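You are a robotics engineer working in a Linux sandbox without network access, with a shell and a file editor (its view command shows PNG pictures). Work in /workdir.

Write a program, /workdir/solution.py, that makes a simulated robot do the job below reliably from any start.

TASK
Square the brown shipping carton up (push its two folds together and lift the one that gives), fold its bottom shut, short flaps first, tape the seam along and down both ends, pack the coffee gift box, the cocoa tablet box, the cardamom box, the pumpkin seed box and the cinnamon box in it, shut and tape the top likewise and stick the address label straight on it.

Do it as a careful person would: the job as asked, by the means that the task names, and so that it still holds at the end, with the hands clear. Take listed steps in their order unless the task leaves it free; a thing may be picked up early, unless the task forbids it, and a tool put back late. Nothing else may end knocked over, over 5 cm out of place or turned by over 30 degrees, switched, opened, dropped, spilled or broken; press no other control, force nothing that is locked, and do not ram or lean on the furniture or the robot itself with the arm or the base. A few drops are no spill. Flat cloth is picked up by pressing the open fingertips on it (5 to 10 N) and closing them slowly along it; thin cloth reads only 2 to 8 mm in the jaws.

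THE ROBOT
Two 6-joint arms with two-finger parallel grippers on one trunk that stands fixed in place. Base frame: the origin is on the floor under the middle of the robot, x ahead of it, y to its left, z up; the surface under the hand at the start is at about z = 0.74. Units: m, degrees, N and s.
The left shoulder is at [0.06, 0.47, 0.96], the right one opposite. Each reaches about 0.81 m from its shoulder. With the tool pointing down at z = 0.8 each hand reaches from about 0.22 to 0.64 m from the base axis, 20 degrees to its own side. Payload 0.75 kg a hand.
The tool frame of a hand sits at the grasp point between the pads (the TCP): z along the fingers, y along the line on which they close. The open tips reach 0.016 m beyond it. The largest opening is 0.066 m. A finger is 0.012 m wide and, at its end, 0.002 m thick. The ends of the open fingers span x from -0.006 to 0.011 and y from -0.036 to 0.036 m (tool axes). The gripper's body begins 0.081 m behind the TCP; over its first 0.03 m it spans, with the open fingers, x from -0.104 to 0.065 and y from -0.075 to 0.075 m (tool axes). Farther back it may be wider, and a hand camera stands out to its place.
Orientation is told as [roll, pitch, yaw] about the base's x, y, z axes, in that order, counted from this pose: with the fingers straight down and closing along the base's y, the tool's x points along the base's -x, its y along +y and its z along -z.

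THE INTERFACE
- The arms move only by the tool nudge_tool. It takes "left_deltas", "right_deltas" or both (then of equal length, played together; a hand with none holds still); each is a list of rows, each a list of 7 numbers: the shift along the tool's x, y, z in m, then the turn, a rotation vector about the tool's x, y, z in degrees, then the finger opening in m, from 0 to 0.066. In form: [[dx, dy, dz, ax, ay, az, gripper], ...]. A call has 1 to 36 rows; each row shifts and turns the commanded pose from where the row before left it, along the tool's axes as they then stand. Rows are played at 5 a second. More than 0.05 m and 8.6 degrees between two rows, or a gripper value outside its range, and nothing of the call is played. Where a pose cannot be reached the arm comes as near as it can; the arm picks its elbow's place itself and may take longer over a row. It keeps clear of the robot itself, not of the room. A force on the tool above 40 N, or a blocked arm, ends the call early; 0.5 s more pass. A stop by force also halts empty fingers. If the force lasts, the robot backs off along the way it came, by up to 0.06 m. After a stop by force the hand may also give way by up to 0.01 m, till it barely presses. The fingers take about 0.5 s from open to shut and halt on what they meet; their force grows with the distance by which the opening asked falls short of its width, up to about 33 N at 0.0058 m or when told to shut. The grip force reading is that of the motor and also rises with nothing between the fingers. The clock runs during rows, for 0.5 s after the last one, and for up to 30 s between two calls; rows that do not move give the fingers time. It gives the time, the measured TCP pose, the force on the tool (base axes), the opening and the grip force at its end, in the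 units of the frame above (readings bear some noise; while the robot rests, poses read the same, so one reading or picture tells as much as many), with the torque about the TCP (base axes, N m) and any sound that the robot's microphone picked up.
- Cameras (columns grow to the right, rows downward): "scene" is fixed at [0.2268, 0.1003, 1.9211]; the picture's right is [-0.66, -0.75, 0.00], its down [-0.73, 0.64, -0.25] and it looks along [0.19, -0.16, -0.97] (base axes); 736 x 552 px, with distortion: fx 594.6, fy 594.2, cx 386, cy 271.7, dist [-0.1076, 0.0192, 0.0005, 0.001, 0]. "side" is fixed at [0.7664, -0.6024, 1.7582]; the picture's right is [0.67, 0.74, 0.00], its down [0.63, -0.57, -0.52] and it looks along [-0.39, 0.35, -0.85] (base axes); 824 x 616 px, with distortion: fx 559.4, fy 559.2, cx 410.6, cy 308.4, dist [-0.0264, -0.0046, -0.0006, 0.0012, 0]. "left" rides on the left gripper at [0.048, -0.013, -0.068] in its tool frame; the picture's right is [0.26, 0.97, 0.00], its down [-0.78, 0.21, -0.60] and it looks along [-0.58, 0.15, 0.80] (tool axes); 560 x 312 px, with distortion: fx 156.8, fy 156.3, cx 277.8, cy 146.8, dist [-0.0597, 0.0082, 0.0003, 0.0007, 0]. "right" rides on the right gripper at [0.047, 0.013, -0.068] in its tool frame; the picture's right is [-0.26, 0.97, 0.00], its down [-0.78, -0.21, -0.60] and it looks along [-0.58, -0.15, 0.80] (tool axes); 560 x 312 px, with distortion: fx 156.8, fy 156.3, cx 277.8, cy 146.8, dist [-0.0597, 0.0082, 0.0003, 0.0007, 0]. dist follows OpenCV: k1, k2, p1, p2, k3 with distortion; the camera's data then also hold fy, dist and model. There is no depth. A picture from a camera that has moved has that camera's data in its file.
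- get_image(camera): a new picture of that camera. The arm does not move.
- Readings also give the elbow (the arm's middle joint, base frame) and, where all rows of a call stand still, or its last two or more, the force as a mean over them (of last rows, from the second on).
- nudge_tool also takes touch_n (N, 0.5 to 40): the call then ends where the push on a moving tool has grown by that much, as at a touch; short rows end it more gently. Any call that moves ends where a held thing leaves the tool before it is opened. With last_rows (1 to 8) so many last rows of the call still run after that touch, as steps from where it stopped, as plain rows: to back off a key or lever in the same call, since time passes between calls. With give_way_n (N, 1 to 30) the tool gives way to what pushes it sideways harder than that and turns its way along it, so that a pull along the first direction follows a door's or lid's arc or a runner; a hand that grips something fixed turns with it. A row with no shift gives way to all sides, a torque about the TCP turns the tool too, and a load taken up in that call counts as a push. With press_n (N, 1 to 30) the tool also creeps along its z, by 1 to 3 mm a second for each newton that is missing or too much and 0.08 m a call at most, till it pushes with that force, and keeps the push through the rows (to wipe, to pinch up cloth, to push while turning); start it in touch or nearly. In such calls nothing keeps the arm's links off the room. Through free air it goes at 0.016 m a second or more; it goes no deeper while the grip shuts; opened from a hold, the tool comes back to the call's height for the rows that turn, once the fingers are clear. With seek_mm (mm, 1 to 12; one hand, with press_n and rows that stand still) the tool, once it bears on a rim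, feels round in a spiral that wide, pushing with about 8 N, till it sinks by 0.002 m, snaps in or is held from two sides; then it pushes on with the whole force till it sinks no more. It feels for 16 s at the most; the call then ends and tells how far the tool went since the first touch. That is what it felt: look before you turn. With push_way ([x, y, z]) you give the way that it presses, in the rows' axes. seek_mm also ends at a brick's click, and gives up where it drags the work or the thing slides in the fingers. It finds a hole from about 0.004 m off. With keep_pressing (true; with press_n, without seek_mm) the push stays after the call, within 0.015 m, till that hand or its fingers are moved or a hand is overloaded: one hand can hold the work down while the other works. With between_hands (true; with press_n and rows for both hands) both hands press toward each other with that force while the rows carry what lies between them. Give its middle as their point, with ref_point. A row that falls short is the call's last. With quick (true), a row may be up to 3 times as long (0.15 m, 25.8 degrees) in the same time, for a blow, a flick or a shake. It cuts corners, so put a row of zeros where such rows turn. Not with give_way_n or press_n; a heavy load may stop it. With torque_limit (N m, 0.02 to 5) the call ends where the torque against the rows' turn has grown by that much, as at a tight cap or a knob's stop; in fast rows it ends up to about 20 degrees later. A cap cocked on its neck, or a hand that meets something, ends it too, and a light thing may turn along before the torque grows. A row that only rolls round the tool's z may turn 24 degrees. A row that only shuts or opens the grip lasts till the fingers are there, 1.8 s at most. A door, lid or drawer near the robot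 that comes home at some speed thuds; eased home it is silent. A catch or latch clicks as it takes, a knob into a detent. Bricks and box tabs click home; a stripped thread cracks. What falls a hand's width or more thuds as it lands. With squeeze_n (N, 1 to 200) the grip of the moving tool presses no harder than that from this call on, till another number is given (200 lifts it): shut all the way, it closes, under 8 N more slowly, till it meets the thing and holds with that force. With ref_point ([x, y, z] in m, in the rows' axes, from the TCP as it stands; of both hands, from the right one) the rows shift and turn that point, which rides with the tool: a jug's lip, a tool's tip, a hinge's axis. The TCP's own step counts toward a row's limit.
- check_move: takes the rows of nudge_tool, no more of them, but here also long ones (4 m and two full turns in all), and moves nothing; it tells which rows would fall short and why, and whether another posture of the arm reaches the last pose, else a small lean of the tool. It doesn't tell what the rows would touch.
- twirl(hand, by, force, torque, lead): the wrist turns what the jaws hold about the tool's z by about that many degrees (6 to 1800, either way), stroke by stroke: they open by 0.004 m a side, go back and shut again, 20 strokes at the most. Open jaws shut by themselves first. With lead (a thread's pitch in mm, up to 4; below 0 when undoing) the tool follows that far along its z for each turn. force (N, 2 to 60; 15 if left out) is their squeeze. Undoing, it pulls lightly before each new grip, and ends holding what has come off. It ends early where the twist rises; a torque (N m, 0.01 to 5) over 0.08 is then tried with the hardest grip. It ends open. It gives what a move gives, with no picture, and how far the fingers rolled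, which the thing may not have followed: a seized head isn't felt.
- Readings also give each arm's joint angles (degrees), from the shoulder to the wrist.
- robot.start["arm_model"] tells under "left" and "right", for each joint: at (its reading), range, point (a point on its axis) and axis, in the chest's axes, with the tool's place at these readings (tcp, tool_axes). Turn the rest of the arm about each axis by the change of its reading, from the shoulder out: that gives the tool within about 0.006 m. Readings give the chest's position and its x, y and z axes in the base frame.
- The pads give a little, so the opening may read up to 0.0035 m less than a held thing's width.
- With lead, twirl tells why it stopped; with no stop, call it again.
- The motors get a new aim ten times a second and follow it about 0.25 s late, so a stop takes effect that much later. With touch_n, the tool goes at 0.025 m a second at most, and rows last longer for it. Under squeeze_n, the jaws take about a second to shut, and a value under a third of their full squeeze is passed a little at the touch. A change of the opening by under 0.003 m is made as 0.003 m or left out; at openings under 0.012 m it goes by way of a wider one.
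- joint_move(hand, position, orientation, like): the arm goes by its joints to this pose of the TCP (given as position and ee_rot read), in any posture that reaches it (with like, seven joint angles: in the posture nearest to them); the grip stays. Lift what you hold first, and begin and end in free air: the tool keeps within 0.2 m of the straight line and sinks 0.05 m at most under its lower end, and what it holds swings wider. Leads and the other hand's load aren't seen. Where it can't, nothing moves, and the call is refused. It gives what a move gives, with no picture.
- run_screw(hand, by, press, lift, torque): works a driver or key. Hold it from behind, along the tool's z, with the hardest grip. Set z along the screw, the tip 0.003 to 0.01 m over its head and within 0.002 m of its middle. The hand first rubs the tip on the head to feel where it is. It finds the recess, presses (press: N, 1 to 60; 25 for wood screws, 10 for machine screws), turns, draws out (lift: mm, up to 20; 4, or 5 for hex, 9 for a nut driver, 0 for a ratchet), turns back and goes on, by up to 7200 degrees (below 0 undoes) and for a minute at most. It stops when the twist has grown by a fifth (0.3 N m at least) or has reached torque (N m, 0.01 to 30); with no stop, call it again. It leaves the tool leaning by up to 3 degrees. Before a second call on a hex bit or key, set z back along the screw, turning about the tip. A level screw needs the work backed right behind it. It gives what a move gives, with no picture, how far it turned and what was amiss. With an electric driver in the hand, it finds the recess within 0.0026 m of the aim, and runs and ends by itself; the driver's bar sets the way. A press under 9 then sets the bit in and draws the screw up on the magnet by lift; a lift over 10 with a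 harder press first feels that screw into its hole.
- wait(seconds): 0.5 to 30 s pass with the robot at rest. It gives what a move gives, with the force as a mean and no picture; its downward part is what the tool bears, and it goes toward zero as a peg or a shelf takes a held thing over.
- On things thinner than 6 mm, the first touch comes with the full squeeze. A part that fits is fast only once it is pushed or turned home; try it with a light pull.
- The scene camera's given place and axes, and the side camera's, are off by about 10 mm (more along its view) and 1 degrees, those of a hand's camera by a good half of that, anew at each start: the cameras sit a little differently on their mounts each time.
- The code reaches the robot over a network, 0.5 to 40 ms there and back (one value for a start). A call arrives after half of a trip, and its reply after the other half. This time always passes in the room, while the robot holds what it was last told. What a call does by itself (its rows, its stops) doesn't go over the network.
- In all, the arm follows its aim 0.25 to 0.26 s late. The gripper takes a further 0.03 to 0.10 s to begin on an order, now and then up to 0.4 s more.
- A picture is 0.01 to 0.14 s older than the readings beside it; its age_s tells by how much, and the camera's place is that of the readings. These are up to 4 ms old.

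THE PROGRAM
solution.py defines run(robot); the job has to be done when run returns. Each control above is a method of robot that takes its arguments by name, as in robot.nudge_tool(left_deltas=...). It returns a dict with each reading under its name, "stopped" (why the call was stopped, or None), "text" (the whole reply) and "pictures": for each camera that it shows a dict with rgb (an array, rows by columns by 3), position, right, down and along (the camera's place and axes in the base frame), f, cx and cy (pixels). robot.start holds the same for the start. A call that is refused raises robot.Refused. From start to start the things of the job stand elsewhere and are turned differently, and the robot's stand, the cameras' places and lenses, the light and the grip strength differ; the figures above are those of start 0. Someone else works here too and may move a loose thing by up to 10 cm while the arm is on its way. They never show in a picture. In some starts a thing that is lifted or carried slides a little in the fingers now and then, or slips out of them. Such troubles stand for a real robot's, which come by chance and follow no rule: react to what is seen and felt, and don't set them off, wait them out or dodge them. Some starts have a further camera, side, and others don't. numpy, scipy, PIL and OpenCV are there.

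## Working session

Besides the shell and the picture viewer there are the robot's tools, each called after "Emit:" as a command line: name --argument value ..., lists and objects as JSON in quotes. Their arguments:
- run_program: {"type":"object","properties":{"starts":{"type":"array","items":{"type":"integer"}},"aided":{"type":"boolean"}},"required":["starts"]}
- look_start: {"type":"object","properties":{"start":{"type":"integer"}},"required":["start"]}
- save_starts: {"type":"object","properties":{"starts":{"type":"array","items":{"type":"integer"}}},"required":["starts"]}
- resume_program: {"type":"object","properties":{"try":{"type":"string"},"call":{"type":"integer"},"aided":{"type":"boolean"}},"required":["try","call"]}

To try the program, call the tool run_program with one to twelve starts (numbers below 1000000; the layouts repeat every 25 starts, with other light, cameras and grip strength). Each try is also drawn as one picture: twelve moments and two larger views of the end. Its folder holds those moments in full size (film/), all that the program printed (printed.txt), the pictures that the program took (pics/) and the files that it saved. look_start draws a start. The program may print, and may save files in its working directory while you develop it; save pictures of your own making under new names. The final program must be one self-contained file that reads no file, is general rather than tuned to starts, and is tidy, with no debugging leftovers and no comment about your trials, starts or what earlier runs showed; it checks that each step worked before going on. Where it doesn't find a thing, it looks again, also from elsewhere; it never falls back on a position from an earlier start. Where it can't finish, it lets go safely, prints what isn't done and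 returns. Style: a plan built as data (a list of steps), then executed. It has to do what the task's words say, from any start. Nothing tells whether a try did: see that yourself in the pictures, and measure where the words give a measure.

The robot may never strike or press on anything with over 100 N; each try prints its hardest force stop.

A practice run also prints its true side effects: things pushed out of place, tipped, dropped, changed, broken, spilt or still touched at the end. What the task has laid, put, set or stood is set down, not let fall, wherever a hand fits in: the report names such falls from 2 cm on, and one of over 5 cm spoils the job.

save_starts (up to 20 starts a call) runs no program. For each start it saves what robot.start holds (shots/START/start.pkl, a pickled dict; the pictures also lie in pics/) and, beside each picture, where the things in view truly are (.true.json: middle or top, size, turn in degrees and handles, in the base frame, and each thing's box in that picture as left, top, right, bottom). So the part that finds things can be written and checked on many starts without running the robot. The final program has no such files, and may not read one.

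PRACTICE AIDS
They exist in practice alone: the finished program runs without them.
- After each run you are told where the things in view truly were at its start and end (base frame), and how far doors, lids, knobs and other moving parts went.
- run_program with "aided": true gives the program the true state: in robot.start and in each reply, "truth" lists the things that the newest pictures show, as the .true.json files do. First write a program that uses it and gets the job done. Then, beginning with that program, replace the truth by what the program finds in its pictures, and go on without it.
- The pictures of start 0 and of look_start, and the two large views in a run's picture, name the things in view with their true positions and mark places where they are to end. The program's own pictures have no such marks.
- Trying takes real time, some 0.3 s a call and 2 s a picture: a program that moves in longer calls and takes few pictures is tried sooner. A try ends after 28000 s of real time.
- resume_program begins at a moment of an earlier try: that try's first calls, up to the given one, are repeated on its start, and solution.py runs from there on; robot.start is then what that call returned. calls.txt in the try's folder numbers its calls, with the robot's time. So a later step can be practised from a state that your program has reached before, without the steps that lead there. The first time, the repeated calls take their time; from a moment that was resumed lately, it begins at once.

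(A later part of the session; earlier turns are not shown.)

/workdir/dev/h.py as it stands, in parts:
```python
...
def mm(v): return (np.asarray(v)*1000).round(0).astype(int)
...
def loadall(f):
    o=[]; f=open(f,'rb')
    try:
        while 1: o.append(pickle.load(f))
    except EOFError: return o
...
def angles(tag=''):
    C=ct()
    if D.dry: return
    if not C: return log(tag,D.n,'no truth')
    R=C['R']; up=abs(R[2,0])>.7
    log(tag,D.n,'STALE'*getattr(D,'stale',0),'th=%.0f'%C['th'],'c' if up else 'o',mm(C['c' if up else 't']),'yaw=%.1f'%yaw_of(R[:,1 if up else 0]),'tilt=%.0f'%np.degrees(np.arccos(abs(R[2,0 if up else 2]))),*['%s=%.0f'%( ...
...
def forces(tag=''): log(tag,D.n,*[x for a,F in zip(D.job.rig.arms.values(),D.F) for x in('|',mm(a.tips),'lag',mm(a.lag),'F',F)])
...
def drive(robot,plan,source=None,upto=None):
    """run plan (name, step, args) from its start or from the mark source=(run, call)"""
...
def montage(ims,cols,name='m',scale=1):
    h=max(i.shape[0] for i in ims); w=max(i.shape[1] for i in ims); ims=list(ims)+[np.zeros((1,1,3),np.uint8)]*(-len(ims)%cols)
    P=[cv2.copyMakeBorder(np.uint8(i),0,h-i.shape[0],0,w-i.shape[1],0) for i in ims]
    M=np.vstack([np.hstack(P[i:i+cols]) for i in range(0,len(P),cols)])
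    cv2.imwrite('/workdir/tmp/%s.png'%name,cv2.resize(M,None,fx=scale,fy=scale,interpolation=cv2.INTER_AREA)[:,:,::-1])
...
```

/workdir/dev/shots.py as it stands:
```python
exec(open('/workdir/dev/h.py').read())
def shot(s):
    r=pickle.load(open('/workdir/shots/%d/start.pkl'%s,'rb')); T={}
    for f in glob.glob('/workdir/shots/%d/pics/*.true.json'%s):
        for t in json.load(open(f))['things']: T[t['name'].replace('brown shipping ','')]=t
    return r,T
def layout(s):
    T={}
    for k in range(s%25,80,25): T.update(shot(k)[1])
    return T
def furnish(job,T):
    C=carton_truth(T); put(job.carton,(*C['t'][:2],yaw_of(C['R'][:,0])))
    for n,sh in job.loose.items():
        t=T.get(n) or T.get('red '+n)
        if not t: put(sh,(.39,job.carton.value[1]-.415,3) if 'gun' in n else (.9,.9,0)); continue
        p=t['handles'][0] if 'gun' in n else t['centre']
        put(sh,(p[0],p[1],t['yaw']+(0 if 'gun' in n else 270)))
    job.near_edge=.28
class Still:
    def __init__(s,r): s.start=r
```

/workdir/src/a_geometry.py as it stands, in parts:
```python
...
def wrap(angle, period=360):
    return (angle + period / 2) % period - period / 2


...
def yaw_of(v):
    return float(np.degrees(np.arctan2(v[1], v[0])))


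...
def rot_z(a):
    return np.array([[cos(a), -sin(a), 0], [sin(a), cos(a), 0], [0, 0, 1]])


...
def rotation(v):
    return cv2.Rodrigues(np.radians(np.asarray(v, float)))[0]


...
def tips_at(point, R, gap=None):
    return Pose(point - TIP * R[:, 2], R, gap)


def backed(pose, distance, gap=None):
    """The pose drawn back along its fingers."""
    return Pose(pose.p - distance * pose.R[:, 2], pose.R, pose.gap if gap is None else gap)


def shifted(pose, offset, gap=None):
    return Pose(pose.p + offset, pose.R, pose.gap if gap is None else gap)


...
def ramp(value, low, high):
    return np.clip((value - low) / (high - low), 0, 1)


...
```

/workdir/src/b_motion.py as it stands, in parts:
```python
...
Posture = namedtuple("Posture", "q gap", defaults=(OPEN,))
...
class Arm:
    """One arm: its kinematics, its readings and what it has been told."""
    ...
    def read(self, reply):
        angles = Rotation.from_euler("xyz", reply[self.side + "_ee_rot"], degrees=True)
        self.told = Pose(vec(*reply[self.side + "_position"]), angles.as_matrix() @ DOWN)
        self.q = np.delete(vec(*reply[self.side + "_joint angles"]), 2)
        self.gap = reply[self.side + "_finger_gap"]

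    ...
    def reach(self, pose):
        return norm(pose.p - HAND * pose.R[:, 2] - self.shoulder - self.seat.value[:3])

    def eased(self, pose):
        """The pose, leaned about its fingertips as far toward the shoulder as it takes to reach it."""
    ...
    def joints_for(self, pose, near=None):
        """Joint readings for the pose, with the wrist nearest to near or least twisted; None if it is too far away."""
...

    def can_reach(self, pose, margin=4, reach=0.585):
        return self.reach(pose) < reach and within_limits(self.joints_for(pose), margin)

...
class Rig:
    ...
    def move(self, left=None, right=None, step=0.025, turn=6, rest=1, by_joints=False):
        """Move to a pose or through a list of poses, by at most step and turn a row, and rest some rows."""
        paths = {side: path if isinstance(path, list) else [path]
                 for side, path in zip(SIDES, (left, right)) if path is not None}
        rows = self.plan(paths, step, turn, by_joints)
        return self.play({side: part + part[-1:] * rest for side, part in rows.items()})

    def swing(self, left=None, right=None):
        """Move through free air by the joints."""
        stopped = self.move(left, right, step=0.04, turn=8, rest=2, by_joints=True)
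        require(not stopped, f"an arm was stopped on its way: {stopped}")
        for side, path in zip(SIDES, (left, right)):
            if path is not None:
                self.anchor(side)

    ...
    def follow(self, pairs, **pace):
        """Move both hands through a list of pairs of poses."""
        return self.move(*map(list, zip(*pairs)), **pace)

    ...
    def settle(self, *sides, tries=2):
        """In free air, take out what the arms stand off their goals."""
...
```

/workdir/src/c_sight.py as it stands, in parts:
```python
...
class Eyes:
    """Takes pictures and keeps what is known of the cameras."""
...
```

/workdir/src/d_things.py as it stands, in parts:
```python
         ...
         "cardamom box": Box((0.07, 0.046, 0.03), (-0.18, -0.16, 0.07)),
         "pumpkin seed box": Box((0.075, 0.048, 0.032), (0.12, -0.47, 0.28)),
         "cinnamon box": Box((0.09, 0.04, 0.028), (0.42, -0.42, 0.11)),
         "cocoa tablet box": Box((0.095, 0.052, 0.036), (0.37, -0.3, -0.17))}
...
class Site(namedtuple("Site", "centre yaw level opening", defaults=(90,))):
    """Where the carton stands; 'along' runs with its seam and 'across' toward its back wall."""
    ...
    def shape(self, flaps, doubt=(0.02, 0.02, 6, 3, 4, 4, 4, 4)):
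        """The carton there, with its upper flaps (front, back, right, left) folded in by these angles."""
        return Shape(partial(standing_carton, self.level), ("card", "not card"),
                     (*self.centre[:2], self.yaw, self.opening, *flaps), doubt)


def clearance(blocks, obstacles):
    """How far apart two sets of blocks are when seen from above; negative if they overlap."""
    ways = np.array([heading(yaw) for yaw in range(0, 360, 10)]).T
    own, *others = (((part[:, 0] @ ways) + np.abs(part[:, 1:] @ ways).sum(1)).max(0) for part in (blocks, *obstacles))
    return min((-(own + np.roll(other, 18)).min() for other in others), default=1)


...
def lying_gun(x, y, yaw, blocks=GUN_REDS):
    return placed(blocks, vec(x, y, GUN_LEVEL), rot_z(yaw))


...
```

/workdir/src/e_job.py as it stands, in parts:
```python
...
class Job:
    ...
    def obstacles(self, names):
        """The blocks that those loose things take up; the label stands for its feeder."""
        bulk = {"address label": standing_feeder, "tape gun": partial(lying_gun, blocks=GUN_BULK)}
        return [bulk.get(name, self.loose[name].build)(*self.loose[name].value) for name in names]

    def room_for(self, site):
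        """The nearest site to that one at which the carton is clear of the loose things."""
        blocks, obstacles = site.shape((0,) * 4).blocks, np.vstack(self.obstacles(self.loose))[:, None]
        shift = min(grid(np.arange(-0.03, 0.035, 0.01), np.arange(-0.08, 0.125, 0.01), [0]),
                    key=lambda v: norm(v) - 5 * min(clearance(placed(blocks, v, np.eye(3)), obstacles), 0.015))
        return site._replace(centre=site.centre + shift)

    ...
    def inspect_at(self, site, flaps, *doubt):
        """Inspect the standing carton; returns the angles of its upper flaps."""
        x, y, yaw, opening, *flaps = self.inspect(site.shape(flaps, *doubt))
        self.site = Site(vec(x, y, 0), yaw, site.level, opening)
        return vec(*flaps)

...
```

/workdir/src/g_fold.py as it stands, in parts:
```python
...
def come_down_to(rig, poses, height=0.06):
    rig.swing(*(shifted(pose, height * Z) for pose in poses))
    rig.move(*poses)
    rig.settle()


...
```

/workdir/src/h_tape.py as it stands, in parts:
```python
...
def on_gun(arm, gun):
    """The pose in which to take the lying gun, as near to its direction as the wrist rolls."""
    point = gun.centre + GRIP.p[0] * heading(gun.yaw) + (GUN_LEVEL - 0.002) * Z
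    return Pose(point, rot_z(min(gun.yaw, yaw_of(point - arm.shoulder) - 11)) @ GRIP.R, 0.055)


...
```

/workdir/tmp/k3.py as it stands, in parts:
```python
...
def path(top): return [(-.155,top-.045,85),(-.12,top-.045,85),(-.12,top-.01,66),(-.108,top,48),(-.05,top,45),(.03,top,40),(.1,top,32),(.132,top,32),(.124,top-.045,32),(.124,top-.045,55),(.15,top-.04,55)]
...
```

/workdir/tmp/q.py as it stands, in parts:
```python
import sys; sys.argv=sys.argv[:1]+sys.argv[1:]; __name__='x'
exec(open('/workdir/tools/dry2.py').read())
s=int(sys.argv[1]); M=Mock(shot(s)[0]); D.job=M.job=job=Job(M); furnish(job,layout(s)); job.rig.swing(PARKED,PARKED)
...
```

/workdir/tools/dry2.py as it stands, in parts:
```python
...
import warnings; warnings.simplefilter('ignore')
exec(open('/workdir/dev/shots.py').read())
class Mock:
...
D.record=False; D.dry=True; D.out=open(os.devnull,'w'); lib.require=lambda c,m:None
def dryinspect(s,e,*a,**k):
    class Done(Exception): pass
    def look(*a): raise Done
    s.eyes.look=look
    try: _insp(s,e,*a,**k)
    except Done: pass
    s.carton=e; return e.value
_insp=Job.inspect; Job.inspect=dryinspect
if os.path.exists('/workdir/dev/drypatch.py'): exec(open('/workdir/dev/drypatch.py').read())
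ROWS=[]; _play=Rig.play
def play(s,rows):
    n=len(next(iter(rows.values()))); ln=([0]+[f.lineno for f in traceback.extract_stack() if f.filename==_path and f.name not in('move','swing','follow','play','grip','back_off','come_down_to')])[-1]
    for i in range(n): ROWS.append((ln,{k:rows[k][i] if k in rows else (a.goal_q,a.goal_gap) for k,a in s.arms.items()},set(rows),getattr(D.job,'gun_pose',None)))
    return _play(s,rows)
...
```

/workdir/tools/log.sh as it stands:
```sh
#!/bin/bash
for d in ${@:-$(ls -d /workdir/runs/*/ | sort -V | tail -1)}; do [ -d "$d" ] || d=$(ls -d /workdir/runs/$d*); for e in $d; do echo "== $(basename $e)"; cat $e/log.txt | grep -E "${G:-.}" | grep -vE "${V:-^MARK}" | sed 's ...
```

```bash
cd /workdir && cat > tools/gt.py <<'E'
import sys; exec(open('/workdir/dev/h.py').read())
run=glob.glob('/workdir/runs/%s*'%sys.argv[1])[0]; key=sys.argv[2]; a,b=map(int,sys.argv[3:5]); last=None
for n,k,r in loadall(run+'/replies.pkl'):
    if r and a<=n<=b:
        for t in r.get('truth',[]):
            if key in t['name']:
                v=(t['name'][-14:],mm(t['centre']).tolist(),t.get('yaw'),t.get('tilt'),t.get('now'))
                if v!=last: print(n,k,*v,*[(s[0],mm(r[s+'_position']).tolist(),r[s+'_finger_gap']) for s in SIDES if s+'_position' in r])
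                last=v
E
python tools/gt.py 069 gun 165 179;  python tools/gt.py 067 gun 115 124; python - <<'E'
import cv2,glob,numpy as np
F=sorted(glob.glob('/workdir/runs/069_start4/im*png')); I=[cv2.imread(f) for f in F]
up=lambda i,k:cv2.resize(i,None,fx=k,fy=k,interpolation=cv2.INTER_CUBIC)
cv2.imwrite('/workdir/tmp/m.png',np.hstack([cv2.resize(I[0],(1077,600))[:,100:1000],up(I[1][230:530,200:560],2)]))
E
```

```text
165 nudge_tool red tape gun [559, -304, 1346] 85.0 91 None ('l', [164, 620, 1084], 0.066) ('r', [559, -288, 1385], 0.022)
166 nudge_tool red tape gun [482, -320, 967] 15.0 89 None ('l', [164, 619, 1083], 0.066) ('r', [447, -330, 1001], 0.0217)
167 nudge_tool red tape gun [483, -320, 965] 17.0 89 None ('l', [164, 619, 1083], 0.066) ('r', [448, -331, 1000], 0.0217)
168 nudge_tool red tape gun [451, -241, 797] 18.0 11 None ('l', [164, 619, 1083], 0.066) ('r', [415, -274, 805], 0.0217)
169 nudge_tool red tape gun [446, -242, 769] 18.0 0 None ('l', [163, 619, 1084], 0.066) ('r', [409, -276, 768], 0.0217)
116 nudge_tool red tape gun [453, -265, 769] -11.0 0 None ('l', [417, -23, 939], 0.0502) ('r', [411, -275, 843], 0.0552)
123 nudge_tool red tape gun [444, -244, 769] 20.0 0 None ('l', [418, -23, 939], 0.0502) ('r', [410, -278, 768], 0.022)
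124 nudge_tool red tape gun [484, -320, 899] 12.0 87 None ('l', [418, -23, 939], 0.0502) ('r', [450, -330, 930], 0.022)
```

View /workdir/tmp/m.png

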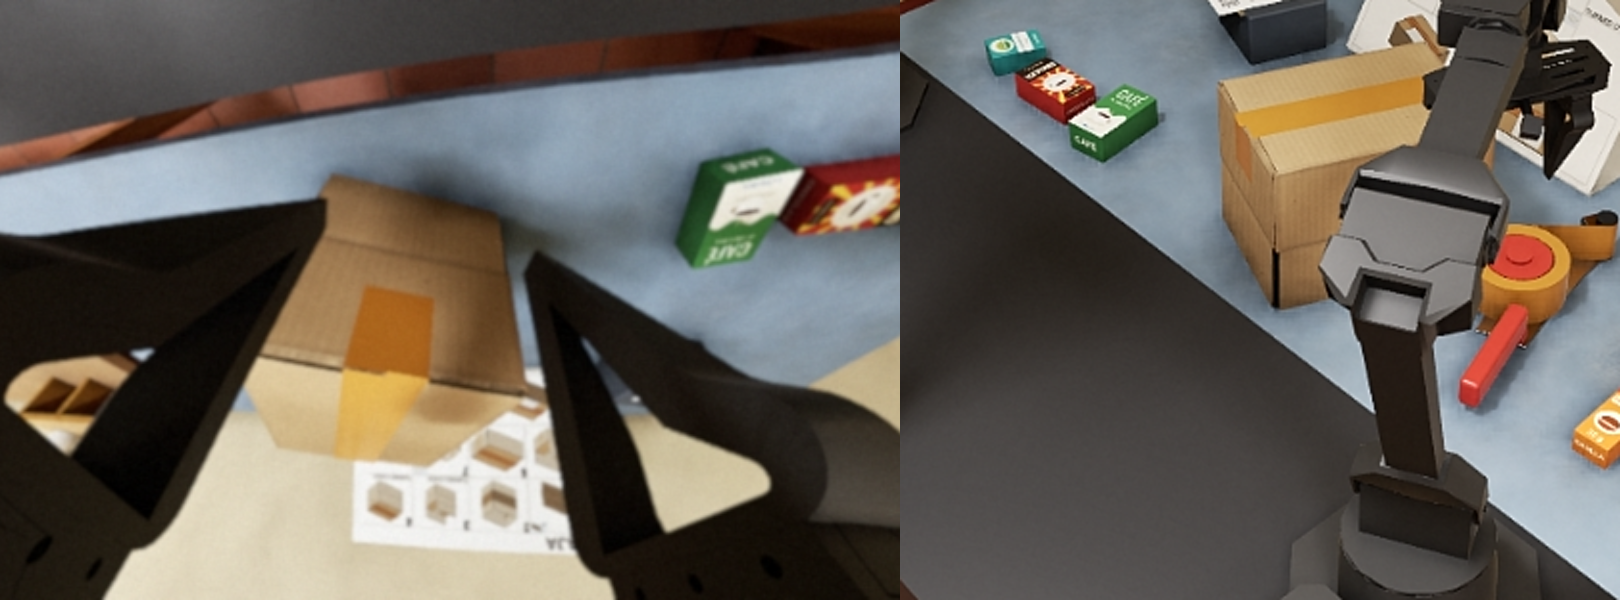

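```bash
cd /workdir && sed -i 's/rot_z(min(gun.yaw, yaw_of/rot_z(min(wrap(gun.yaw), yaw_of/' src/h_tape.py && cat > src/i_pack.py <<'E'


# --------------------------------------------------------------------------- turning over and packing

def on_long_walls(site, roll, squeeze):
    """Open fingertips on both long walls of the carton, as it is rolled end over end by that angle."""
    pitch = np.interp(roll, (0, 180), (35, -42))
    return [tips_at(site.at(0, way * (WIDTH / 2 + 0.004 - squeeze), 0),
                    rotation(-roll * site.across) @ aim(-way * site.across * cos(pitch) - Z * sin(pitch), x=Z), 0.06)
            for way in (1, -1)]


def turn_carton_over(job):
    """Hold the carton between both hands and roll it onto its taped bottom."""
    rig, start = job.rig, job.site
    end = job.room_for(WORK_SITE._replace(level=ON_BOTTOM))

    def held(roll, level, squeeze=0.008):
        share = ramp(roll, 0, 180)
        return on_long_walls(Site(start.centre + share * (end.centre - start.centre), start.yaw + share * (end.yaw - start.yaw), level),
                             roll, squeeze)

    come_down_to(rig, held(0, ON_FLAPS, -0.015))
    rig.move(*held(0, ON_FLAPS), step=0.004, rest=3)
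    forces('squeezed'); angles()
    for st in ([held(0, 0.9), held(10, 0.925)], [held(roll, 0.945) for roll in range(25, 100, 15)],
               [held(roll, 0.945) for roll in (100, 115, 130)], [held(145, 0.925), held(160, 0.89), held(172, 0.85), held(180, 0.82)]):
        rig.follow(st, step=0.012, turn=5)
        forces('rolled'); angles()
    rig.move(*held(180, ON_BOTTOM - 0.002), step=0.005)
    forces('down'); angles()
    rig.move(*held(180, ON_BOTTOM, -0.03), step=0.008)
    rig.move(*(shifted(backed(arm.goal, 0.03), 0.15 * Z) for arm in rig.arms.values()))
    job.inspect_at(end, (0,) * 4)
E
cat > src/z_plan.py <<'E'


# --------------------------------------------------------------------------- the plan

PLAN = [("survey", survey),
        ("open", open_carton),
        ("stand", stand_carton_up),
        ("square", square_carton),
        ("shorts", fold_bottom_short_flaps),
        ("turn", turn_carton),
        ("longs", fold_long_flaps),
        ("gun1", take_gun),
        ("tape1", tape_seam),
        ("gunback1", put_gun_back),
        ("flip", turn_carton_over)]
E
python - <<'E'
p='/workdir/tools/dry2.py'; s=open(p).read()
a=s.index('def dryinspect'); b=s.index("if os.path.exists('/workdir/dev/drypatch")
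s=s[:a]+'''class NoView:
    guesses=[None]
Eyes.look=lambda s,c='scene':NoView(); lib.fit=lambda *a:[]; lib.match=lambda s:1; lib.search=lambda *a:1; lib.seen=lib.report=lib.inhand=lib.rolled=lib.forces=lambda *a:None
'''+s[b:]
s=s.replace("'back_off','come_down_to')","'back_off','come_down_to','swing_one')")
open(p,'w').write(s)
E
cat dev/drypatch.py 2>/dev/null; time python tools/dry2.py gun1,tape1,gunback1,flip
```

```text
0 flip the right arm cannot follow the way to [ 0.38 -0.12  0.95] [1370, 427]
1 flip the right arm cannot follow the way to [ 0.38 -0.12  0.95] [1370, 427]
2 flip the right arm cannot follow the way to [ 0.38 -0.12  0.95] [1370, 427]
3 flip the right arm cannot follow the way to [ 0.38 -0.12  0.95] [1370, 427]
4 flip the right arm cannot follow the way to [ 0.38 -0.12  0.95] [1370, 427]
5 flip the right arm cannot follow the way to [ 0.38 -0.12  0.95] [1370, 427]
6 flip the right arm cannot follow the way to [ 0.38 -0.12  0.95] [1370, 427]
7 flip the right arm cannot follow the way to [ 0.38 -0.12  0.95] [1370, 427]
8 flip the right arm cannot follow the way to [ 0.38 -0.12  0.95] [1370, 427]
9 flip the right arm cannot follow the way to [ 0.38 -0.12  0.95] [1370, 427]
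10 flip the right arm cannot follow the way to [ 0.38 -0.12  0.95] [1370, 427]
11 flip the right arm cannot follow the way to [ 0.38 -0.08  0.95] [1370, 427]
12 flip the right arm cannot follow the way to [ 0.38 -0.11  0.95] [1370, 427]
13 flip the right arm cannot follow the way to [ 0.38 -0.12  0.95] [1370, 427]
14 flip the right arm cannot follow the way to [ 0.38 -0.12  0.95] [1370, 427]
15 flip the right arm cannot follow the way to [ 0.38 -0.12  0.95] [1370, 427]
16 flip the right arm cannot follow the way to [ 0.38 -0.12  0.95] [1370, 427]
17 flip the right arm cannot follow the way to [ 0.38 -0.12  0.95] [1370, 427]
18 flip the right arm cannot follow the way to [ 0.38 -0.12  0.95] [1370, 427]
19 flip the right arm cannot follow the way to [ 0.38 -0.12  0.95] [1370, 427]
20 flip the right arm cannot follow the way to [ 0.38 -0.12  0.95] [1370, 427]
21 flip the right arm cannot follow the way to [ 0.38 -0.11  0.95] [1370, 427]
22 flip the right arm cannot follow the way to [ 0.38 -0.12  0.95] [1370, 427]
23 flip the right arm cannot follow the way to [ 0.38 -0.12  0.95] [1370, 427]
24 flip the right arm cannot follow the way to [ 0.38 -0.11  0.95] [1370, 427]
gun1     r limit      1 start  1 1254 q6 | rig.move(right=rising, step=0.012, turn=4)
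gun1     r obst     -14 start 17 1254 gun-cinna0 | rig.move(right=rising, step=0.012, turn=4)
tape1    l speed    -39 start 11 1313 | rig.move(left=[on_seam(site, 0.04, 0.02, 0.066, 0, 45, 30), beside_sea
gunback1 r speed    -24 start  0 1334 | rig.move(right=[with_roller_at(vec(0.48, -0.4, 1), 165, 75), shifted(r
gunback1 r limit      1 start 23 1337 q6 | rig.move(right=rising[::-1] + [shifted(job.gun_pose, 0.002 * Z, 0)], s
gunback1 r obst     -13 start 17 1337 gun-cinna0 | rig.move(right=rising[::-1] + [shifted(job.gun_pose, 0.002 * Z, 0)], s
real	1m37.686s
user	1m36.727s
sys	0m1.004s
```

```bash
cd /workdir && cat > tmp/l.py <<'E'
exec(open('/workdir/dev/shots.py').read())
ims=[]
for s in range(25):
    job=Job(Still(shot(s)[0])); T=layout(s); furnish(job,T); g=job.loose['tape gun']; a=job.rig.right
    P=on_gun(a,g); print(s,'gun' if 'red tape gun' in T else 'NO',mm(g.value[:2]),'%.0f'%g.yaw,'grasp %.0f'%yaw_of(P.R[:,0]),*['%s%s'%(n[:3],mm((job.loose[n].centre-g.centre)@rot_z(g.yaw))[:2]) for n in('pumpkin seed box','cinnamon box')],'clear %.0f'%(1000*clearance(lying_gun(*g.value,blocks=GUN_BULK),job.obstacles(['pumpkin seed box','cinnamon box']))),'site',mm(job.room_for(WORK_SITE).centre)[:2])
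    im=np.full((330,300,3),255,np.uint8); px=lambda p:np.int32([(0.75-p[1])*200,(0.8-p[0])*200*1.0])
    im=np.full((170,330,3),255,np.uint8); px=lambda p:(int((0.7-p[1])*235),int((0.82-p[0])*235))
    for n,B in list(zip(job.loose,job.obstacles(job.loose)))+[('c',job.room_for(WORK_SITE).shape((0,)*4).blocks)]:
        for b in B:
            pts=np.array([px(b[0]+i*b[1]+j*b[2]+k*b[3]) for i in(-1,1) for j in(-1,1) for k in(-1,1)]); cv2.fillConvexPoly(im,cv2.convexHull(pts),{'ta':(255,0,0),'ad':(0,0,0),'c':(150,100,0),'co':(0,150,0)}.get(n[:2],(0,100,255)))
    cv2.putText(im,str(s),(2,14),0,.5,(0,0,0)); cv2.line(im,px((.17,.7)),px((.17,-.7)),(0,0,0)); ims.append(im)
montage(ims,5)
E
python tmp/l.py
```

```text
0 NO [ 390 -450] 3 grasp -8 pum[ -20 -148] cin[ 171 -151] clear 63 site [420 -30]
1 NO [ 390 -398] 3 grasp 0 pum[  62 -150] cin[ 236 -144] clear 81 site [420 -30]
2 NO [ 390 -326] 3 grasp 3 pum[ -23 -148] cin[267 -96] clear 15 site [420 -30]
3 NO [ 390 -400] 3 grasp -0 pum[  26 -178] cin[ 190 -147] clear 80 site [420 -30]
4 NO [ 390 -299] 3 grasp 3 pum[ 133 -130] cin[  -2 -125] clear 56 site [420 -30]
5 gun [ 437 -253] 5 grasp 5 pum[   5 -191] cin[ 171 -170] clear 95 site [420 -30]
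6 NO [ 390 -385] 3 grasp 2 pum[ -51 -111] cin[ 223 -125] clear 39 site [420 -30]
7 gun [ 437 -453] 5 grasp -8 pum[ -61 -144] cin[  92 -165] clear 83 site [420 -30]
8 NO [ 390 -359] 3 grasp 3 pum[  16 -212] cin[ 253 -104] clear 43 site [420 -30]
9 gun [ 424 -360] 1 grasp 1 pum[ -10 -117] cin[ 194 -156] clear 52 site [420 -30]
10 NO [ 390 -400] 3 grasp -0 pum[ -71 -158] cin[ 135 -195] clear 102 site [420 -30]
11 gun [ 365 -207] 0 grasp 0 pum[ -18 -108] cin[ 122 -155] clear 44 site [420  10]
12 gun [ 387 -253] 5 grasp 5 pum[ -76 -134] cin[ 190 -142] clear 51 site [420 -20]
13 NO [ 390 -445] 3 grasp -7 pum[ 24 -85] cin[ -37 -199] clear 28 site [420 -30]
14 NO [ 390 -350] 3 grasp 3 pum[ -35 -187] cin[ 164 -184] clear 113 site [420 -30]
15 NO [ 390 -300] 3 grasp 3 pum[ -43 -137] cin[  76 -207] clear 81 site [420 -30]
16 NO [ 390 -414] 3 grasp -2 pum[ 136 -191] cin[ -16 -108] clear 58 site [420 -30]
17 NO [ 390 -373] 3 grasp 3 pum[-63 -80] cin[ 59 -69] clear 10 site [420 -30]
18 NO [ 390 -350] 3 grasp 3 pum[ -56 -133] cin[ 118 -203] clear 78 site [420 -30]
19 NO [ 390 -326] 3 grasp 3 pum[ -49 -112] cin[  62 -227] clear 53 site [420 -30]
20 gun [ 387 -303] 5 grasp 5 pum[ -14 -152] cin[ 161 -160] clear 100 site [420 -30]
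21 NO [ 390 -250] 3 grasp 3 pum[ -14 -160] cin[ 201 -112] clear 41 site [420 -20]
22 NO [ 390 -275] 3 grasp 3 pum[ 122 -217] cin[ 206 -122] clear 53 site [420 -30]
23 gun [ 387 -403] 5 grasp -0 pum[ -63 -160] cin[ 153 -169] clear 82 site [420 -30]
24 gun [ 387 -253] 5 grasp 5 pum[  48 -133] cin[ 151 -130] clear 44 site [420 -20]
```

View /workdir/tmp/m.png

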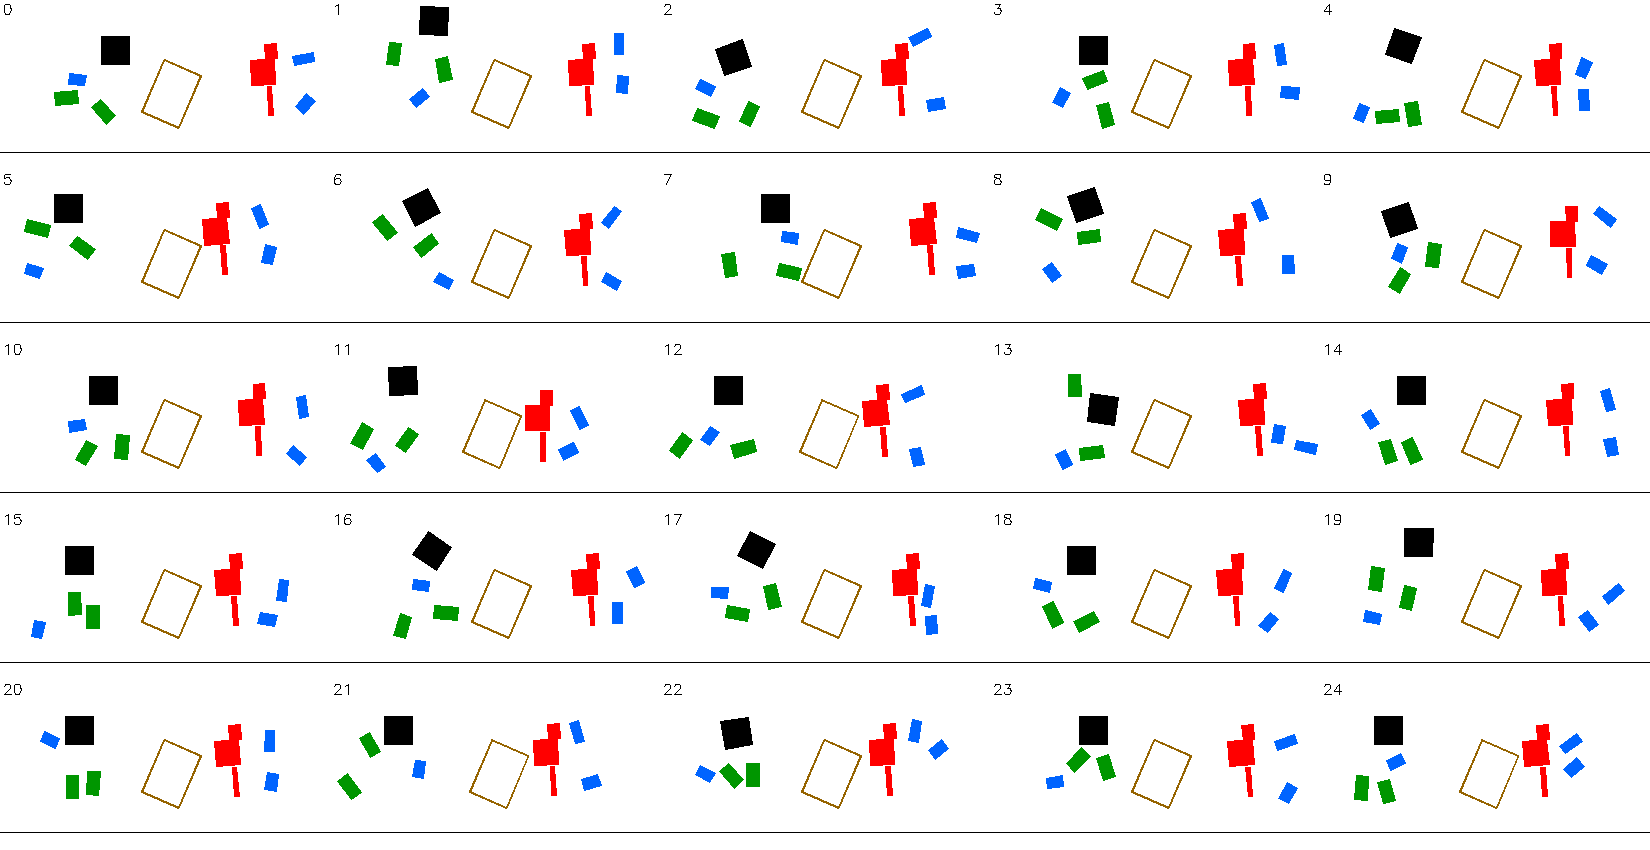

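```bash
cd /workdir && cat > tmp/f.py <<'E'
exec(open('/workdir/dev/shots.py').read())
A={k:Arm(k) for k in SIDES}
def pose(site,roll,way,d,xs,p0,p1):
    pitch=np.interp(roll,(0,180),(p0,-p1))
    return tips_at(site.at(0,way*(WIDTH/2-.004),0),rotation(d*roll*site.across)@aim(-way*site.across*cos(pitch)-Z*sin(pitch),x=xs*Z),.06)
R=(0,10,25,40,55,70,85,100,115,130,145,160,172,180); L=(.876,.925)+(.945,)*8+(.925,.89,.85,.793)
for yaw in (157,170):
 for d in(-1,1):
  for k,way in zip(SIDES,(1,-1)):
   for xs in(1,-1):
    for flipw in(0,1):
     a=A[k]; q=None; Q=[]; re=0
     for r in np.arange(0,181,5):
        P=pose(Site(vec(.42,-.03,0),yaw,np.interp(r,R,L)),r,way,d,xs,35,42); re=max(re,a.reach(P))
        if q is None:
            q=a.joints_for(P)
            if q is None: break
            if flipw: q=wrap(q+vec(0,0,0,180,-2*q[4],180))
        else:
            n=a.joints_for(P,q)
            if n is None: Q=[]; break
            q=q+wrap(n-q)
        Q.append(q)
     if not Q: continue
     Q=np.array(Q); m=np.minimum(Q-JOINT_MIN,JOINT_MAX-Q).min()
     if m>-40: print(yaw,d,k,xs,flipw,'reach %.3f'%re,'margin %.0f'%m,'q5min %.0f'%np.abs(Q[:,4]).min(),*[Q[i,3:].round().astype(int) for i in(0,9,18,27,36)])
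E
python tmp/f.py
```

```text
157 -1 left 1 0 reach 0.588 margin 9 q5min 64 [59 71 73] [89 72 12] [ 90  91 -29] [ 72  99 -56] [  55   64 -110]
157 -1 left -1 1 reach 0.588 margin 6 q5min 64 [-121  -71   73] [-91 -72  12] [-90 -91 -29] [-108  -99  -56] [-125  -64 -110]
157 -1 right 1 1 reach 0.351 margin 13 q5min 22 [116  26  44] [162  48 -37] [139  70 -73] [106  56 -93] [ 124   25 -146]
157 -1 right -1 0 reach 0.351 margin 29 q5min 22 [-64 -26  44] [-18 -48 -37] [-41 -70 -73] [-74 -56 -93] [ -56  -25 -146]
157 1 left 1 1 reach 0.572 margin 11 q5min 59 [-121  -71 -107] [-103  -94  -63] [-87 -85 -34] [-92 -64  11] [-125  -64   70]
157 1 left -1 0 reach 0.572 margin 14 q5min 59 [  59   71 -107] [ 77  94 -63] [ 93  85 -34] [88 64 11] [55 64 70]
157 1 right 1 0 reach 0.344 margin 36 q5min 20 [ -64  -26 -136] [ -62  -58 -102] [-29 -68 -78] [ -6 -40 -44] [-56 -25  34]
157 1 right 1 1 reach 0.344 margin -39 q5min 20 [116  26  44] [118  58  78] [151  68 102] [174  40 136] [124  25 214]
157 1 right -1 0 reach 0.344 margin -39 q5min 20 [-64 -26  44] [-62 -58  78] [-29 -68 102] [ -6 -40 136] [-56 -25 214]
157 1 right -1 1 reach 0.344 margin 1 q5min 20 [ 116   26 -136] [ 118   58 -102] [151  68 -78] [174  40 -44] [124  25  34]
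170 -1 left 1 0 reach 0.524 margin 25 q5min 49 [68 55 70] [103  60   1] [ 98  80 -42] [ 76  83 -68] [  65   49 -112]
170 -1 left -1 1 reach 0.524 margin 21 q5min 49 [-112  -55   70] [-77 -60   1] [-82 -80 -42] [-104  -83  -68] [-115  -49 -112]
170 -1 right 1 0 reach 0.404 margin 39 q5min 33 [90 38 56] [131  53 -20] [117  74 -61] [ 89  68 -84] [  94   33 -131]
170 -1 right -1 1 reach 0.404 margin 30 q5min 33 [-90 -38  56] [-49 -53 -20] [-63 -74 -61] [-91 -68 -84] [ -86  -33 -131]
170 1 left 1 1 reach 0.508 margin 24 q5min 45 [-112  -55 -110] [-97 -80 -74] [-75 -75 -47] [-75 -52   1] [-115  -49   68]
170 1 left -1 0 reach 0.508 margin 26 q5min 45 [  68   55 -110] [ 83  80 -74] [105  75 -47] [105  52   1] [65 49 68]
170 1 right 1 1 reach 0.389 margin 32 q5min 30 [ -90  -38 -124] [-81 -67 -91] [-53 -71 -66] [-42 -44 -23] [-86 -33  49]
170 1 right -1 0 reach 0.389 margin 36 q5min 30 [  90   38 -124] [ 99  67 -91] [127  71 -66] [138  44 -23] [94 33 49]
```

```bash
cd /workdir && python - <<'E'
p='src/b_motion.py'; s=open(p).read()
s=s.replace('''    def can_reach(self''','''    def bent_back(self, pose):
        """The posture that reaches the pose with the wrist bent backward."""
        return Posture(self.joints_for(self.eased(pose), vec(0, 0, 0, -90, -180, -110)), pose.gap)

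    def can_reach(self''')
open(p,'w').write(s)
p='src/i_pack.py'; s=open(p).read()
s=s.replace("rotation(-roll * site.across)","rotation(roll * site.across)")
s=s.replace('''    come_down_to(rig, held(0, ON_FLAPS, -0.015))
''','''    rig.swing(*map(Arm.bent_back, rig.arms.values(), held(0, ON_FLAPS + 0.1, -0.025)))
    rig.move(*held(0, ON_FLAPS, -0.015))
    rig.settle()
''')
open(p,'w').write(s)
E
python tools/dry2.py flip 0 4 5 7 11 13 24 22
```

```text
flip     l obst     -10 start 13 1380 cam-addre0 | rig.move(*held(180, ON_BOTTOM, -0.03), step=0.008)
```

```bash
cd /workdir && cat > src/i_pack.py <<'E'


# --------------------------------------------------------------------------- turning over and packing

def turn_carton_over(job):
    """Hold the carton's long walls between the open fingertips and roll it end over end onto its taped bottom."""
    rig, start = job.rig, job.site
    end = job.room_for(WORK_SITE._replace(level=ON_BOTTOM))
    first, last = ON_FLAPS - 0.02, ON_BOTTOM + 0.02

    def held(roll, level, squeeze=0.004):
        share = roll / 180
        site = Site(start.centre + share * (end.centre - start.centre), start.yaw + share * wrap(end.yaw - start.yaw), level)
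        pitch = 35 - 77 * share
        return [tips_at(site.at(0, way * (WIDTH / 2 - squeeze), 0),
                        rotation(roll * site.across) @ aim(-way * site.across * cos(pitch) - Z * sin(pitch), x=Z), 0.06)
                for way in (1, -1)]

    rig.swing(*map(Arm.bent_back, rig.arms.values(), held(0, first + 0.12, -0.03)))
    rig.move(*held(0, first, -0.02))
    rig.settle()
    rig.move(*held(0, first), step=0.004, rest=3)
    forces('squeezed'); angles()
    levels = (0, 10, 30, 130, 160, 180), (0.88, 0.905, 0.94, 0.94, 0.89, 0.84)
    for part in np.arange(0, 181, 10)[:16].reshape(4, 4).tolist() + [[160, 170, 180]]:
        rig.follow([held(roll, np.interp(roll, *levels)) for roll in part], step=0.012, turn=5)
        forces('rolled'); angles()
    rig.move(*held(180, last - 0.002), step=0.005)
    forces('down'); angles()
    rig.move(*held(180, last, -0.03), step=0.008)
    rig.move(*held(180, last + 0.15, -0.05))
    job.inspect_at(end, (0,) * 4)
E
python tools/dry2.py flip 0 4 5 7 11 13 24 22
cat > solution.py <<'E'
exec(open('/workdir/dev/h.py').read())
def run(robot):
    drive(robot,[('flip',turn_carton_over)],('069_start4',175))
E
```

```text
flip     l obst       9 start 13 1376 cam-addre0 | rig.move(*held(180, last, -0.03), step=0.008)
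```

Emit:
resume_program --try "069_start4" --call 175 --aided true

```text
start 4: the program ran to its end; ended at 447 s after 19 calls; force stops 3, the hardest at 40 N; side effects: none; picture: runs/070_start4/film.png
truly, at the start (base frame, m): coffee gift box middle [0.336, 0.305, 0.76], turned -80.0 degrees; brown shipping carton inside top [0.326, 0.098, 0.828], turned -66.0 degrees; cocoa tablet box middle [0.325, 0.413, 0.758], turned -176.0 degrees; cardamom box middle [0.34, 0.523, 0.755], turned 69.0 degrees; pumpkin seed box middle [0.53, -0.422, 0.756], turned -112.0 degrees; cinnamon box middle [0.395, -0.424, 0.754], turned -87.0 degrees; address label middle [0.6, 0.354, 0.815], turned -110.0 degrees; brown shipping carton left top flap middle [0.435, 0.185, 0.749], turned to 0.0 degrees (shut 90.0, open 0.0); brown shipping carton left wall middle [0.353, 0.148, 0.749], turned to 2.0 degrees (shut 90.0, open 0.0); brown shipping carton front top flap middle [0.453, 0.154, 0.742], turned to 0.0 degrees (shut 90.0, open 0.0); brown shipping carton left bottom flap middle [0.271, 0.112, 0.749], turned to 0.0 degrees (shut 90.0, open 0.0); brown shipping carton back bottom flap middle [0.35, -0.077, 0.752], turned to 0.0 degrees (shut 90.0, open 0.0); brown shipping carton right bottom flap middle [0.367, -0.108, 0.745], turned to -0.0 degrees (shut 90.0, open 0.0); brown shipping carton front bottom flap middle [0.281, 0.078, 0.742], turned to 0.0 degrees (shut 90.0, open 0.0); brown shipping carton back wall middle [0.436, -0.039, 0.752], turned to 178.0 degrees (shut 90.0, open 0.0); label feeder middle [0.624, 0.345, 0.777], turned -110.0 degrees
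truly, at the end (base frame, m): brown shipping carton middle [0.332, -0.074, 0.876], turned -22.0 degrees; coffee gift box middle [0.336, 0.305, 0.76], turned -80.0 degrees; brown shipping carton inside top [0.364, 0.007, 0.921], turned -22.0 degrees; cocoa tablet box middle [0.325, 0.413, 0.758], turned -176.0 degrees; cardamom box middle [0.34, 0.523, 0.755], turned 69.0 degrees; pumpkin seed box middle [0.53, -0.422, 0.756], turned -112.0 degrees; cinnamon box middle [0.395, -0.424, 0.754], turned -87.0 degrees; address label middle [0.6, 0.354, 0.815], turned -110.0 degrees; brown shipping carton left bottom flap middle [0.289, 0.039, 0.923], turned to 90.8 degrees (shut 90.0, open 0.0); brown shipping carton back bottom flap middle [0.375, 0.049, 0.927], turned to 90.2 degrees (shut 90.0, open 0.0); brown shipping carton back wall middle [0.391, 0.089, 0.876], turned to 88.0 degrees (shut 90.0, open 0.0); brown shipping carton left wall middle [0.249, 0.053, 0.876], turned to 92.0 degrees (shut 90.0, open 0.0); brown shipping carton front bottom flap middle [0.348, -0.034, 0.927], turned to 90.2 degrees (shut 90.0, open 0.0); red tape gun middle [0.446, -0.242, 0.769], turned 18.0 degrees; brown shipping carton back top flap middle [0.39, 0.086, 0.783], turned to 4.8 degrees (shut 90.0, open 0.0); brown shipping carton right bottom flap middle [0.434, -0.023, 0.922], turned to 91.4 degrees (shut 90.0, open 0.0)
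truly, parts that move: brown shipping carton left top flap turns from 90 (shut) to 0 (open) degrees: 0 at the start, -1.1 to 0 on the way, -1 at the end; brown shipping carton left wall turns from 90 (shut) to 0 (open) degrees: 2 at the start, 2 to 92.1 on the way, 92 at the end; brown shipping carton front top flap turns from 90 (shut) to 0 (open) degrees: 0 at the start, -1.8 to 1.9 on the way, 0.1 at the end; brown shipping carton left bottom flap turns from 90 (shut) to 0 (open) degrees: 0 at the start, 0 to 92.1 on the way, 90.8 at the end; brown shipping carton back bottom flap turns from 90 (shut) to 0 (open) degrees: 0 at the start, 0 to 90.3 on the way, 90.2 at the end; brown shipping carton right bottom flap turns from 90 (shut) to 0 (open) degrees: -0 at the start, -0 to 92.3 on the way, 91.4 at the end; brown shipping carton front bottom flap turns from 90 (shut) to 0 (open) degrees: 0 at the start, 0 to 90.3 on the way, 90.2 at the end; brown shipping carton back wall turns from 90 (shut) to 0 (open) degrees: 178 at the start, 87.9 to 178 on the way, 88 at the end
```

```bash
cd /workdir && V=xx tools/log.sh
```

```text
== 070_start4
MARK 175 flip
squeezed 180 | [458 59 858] lag [13 14 2] F [-1 14 1] | [381 -113 848] lag [-1 -8 -7] F [-13 -19 3]
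 180 th=92 c [417 -26 876] yaw=157.5 bb=90 fb=90 lb=92 rb=92 lag [13 14 2] [-1 -8 -7]
rolled 181 | [448 47 946] lag [1 3 6] F [-14 8 1] | [382 -108 935] lag [-2 -3 -4] F [-5 -1 2]
 181 th=92 c [401 -14 876] yaw=153.8 bb=90 fb=90 lb=91 rb=92 lag [1 3 6] [-2 -3 -4]
rolled 182 | [453 47 959] lag [5 2 18] F [14 -6 4] | [384 -105 939] lag [-1 -1 -1] F [4 1 5]
 182 th=92 c [392 -10 876] yaw=155.2 bb=90 fb=90 lb=91 rb=92 lag [5 2 18] [-1 -1 -1]
rolled 183 | [455 48 959] lag [5 3 18] F [11 -3 4] | [385 -104 936] lag [-1 0 -4] F [6 5 -10]
 183 th=92 c [372 -3 876] yaw=157.2 bb=90 fb=90 lb=91 rb=92 lag [5 3 18] [-1 0 -4]
rolled 184 | [463 44 947] lag [11 0 39] F [-1 2 19] | [386 -107 906] lag [-1 -2 -1] F [-6 -5 0]
 184 th=92 c [361 0 876] yaw=158.5 bb=90 fb=90 lb=91 rb=91 lag [11 0 39] [-1 -2 -1]
STOP 185 stopped in row 10 (left hand): the force on the tool passed its limit at 40 N (the reading
rolled 185 | [469 36 937] lag [0 0 0] F [10 -6 4] | [387 -108 843] lag [0 0 0] F [8 6 -6]
 185 th=92 c [362 2 876] yaw=158.5 bb=90 fb=90 lb=91 rb=91 lag [0 0 0] [0 0 0]
STOP 186 stopped in row 22 (left hand): the force on the tool passed its limit at 40 N (the reading
down 186 | [470 27 936] lag [-1 0 0] F [2 -1 2] | [392 -104 834] lag [-1 0 0] F [2 -1 -3]
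 186 th=92 c [363 5 876] yaw=158.5 bb=90 fb=90 lb=91 rb=91 lag [-1 0 0] [-1 0 0]
STOP 187 stopped in row 16 (left hand): the force on the tool passed its limit at 40 N (the reading
 seen 194 [360 8] [158 93 2 -3 -2 0] err [-4 -2] yaw -0.1 th 1.1 match 0.73 0.71 0.67
done 1s 194 th=92 c [364 9 876] yaw=158.4 bb=90 fb=90 lb=91 rb=91 bt=5 lag [-8 3 5] [-2 -5 5]
MARK 194 end
```

```bash
cd /workdir && ls runs/070_start4/film | head -30; tail -22 runs/070_start4/calls.txt | cut -c1-110; python tools/gt.py 070 "carton back wall" 176 186
```

```text
00_292s.png
01_307s.png
02_325s.png
03_325s.png
04_344s.png
05_364s.png
06_388s.png
07_409s.png
08_433s.png
09_433s.png
10_447s.png
11_447s.png
173 399.2 s get_image
174 399.4 s get_image
175 399.4 s get_image
176 406.7 s nudge_tool
177 408.4 s nudge_tool
178 409.4 s nudge_tool
179 410.3 s nudge_tool
180 412.8 s nudge_tool
181 416.0 s nudge_tool
182 419.1 s nudge_tool
183 422.3 s nudge_tool
184 425.6 s nudge_tool
185 427.9 s nudge_tool
186 432.8 s nudge_tool
187 436.4 s nudge_tool
188 438.3 s nudge_tool
189 445.6 s nudge_tool
190 446.4 s joint_move
191 447.1 s joint_move
192 447.1 s get_image
193 447.2 s get_image
194 447.3 s get_image
176 nudge_tool rton back wall [444, 47, 876] None None 88.0 ('l', [470, 92, 1003], 0.0598) ('r', [371, -152, 989], 0.0598)
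180 nudge_tool rton back wall [445, 53, 876] None None 88.0 ('l', [472, 73, 884], 0.0598) ('r', [382, -132, 856], 0.0598)
181 nudge_tool rton back wall [434, 63, 876] None None 88.0 ('l', [464, 66, 972], 0.0598) ('r', [385, -127, 938], 0.0598)
182 nudge_tool rton back wall [423, 68, 876] None None 88.0 ('l', [474, 70, 979], 0.0592) ('r', [384, -124, 936], 0.0598)
183 nudge_tool rton back wall [400, 77, 876] None None 88.0 ('l', [474, 74, 978], 0.0589) ('r', [379, -121, 933], 0.0598)
184 nudge_tool rton back wall [388, 80, 876] None None 88.0 ('l', [476, 66, 971], 0.0577) ('r', [380, -123, 909], 0.0598)
185 nudge_tool rton back wall [389, 82, 876] None None 88.0 ('l', [480, 53, 964], 0.0598) ('r', [387, -126, 852], 0.0598)
186 nudge_tool rton back wall [390, 85, 876] None None 88.0 ('l', [480, 44, 963], 0.0598) ('r', [392, -122, 842], 0.0598)
```

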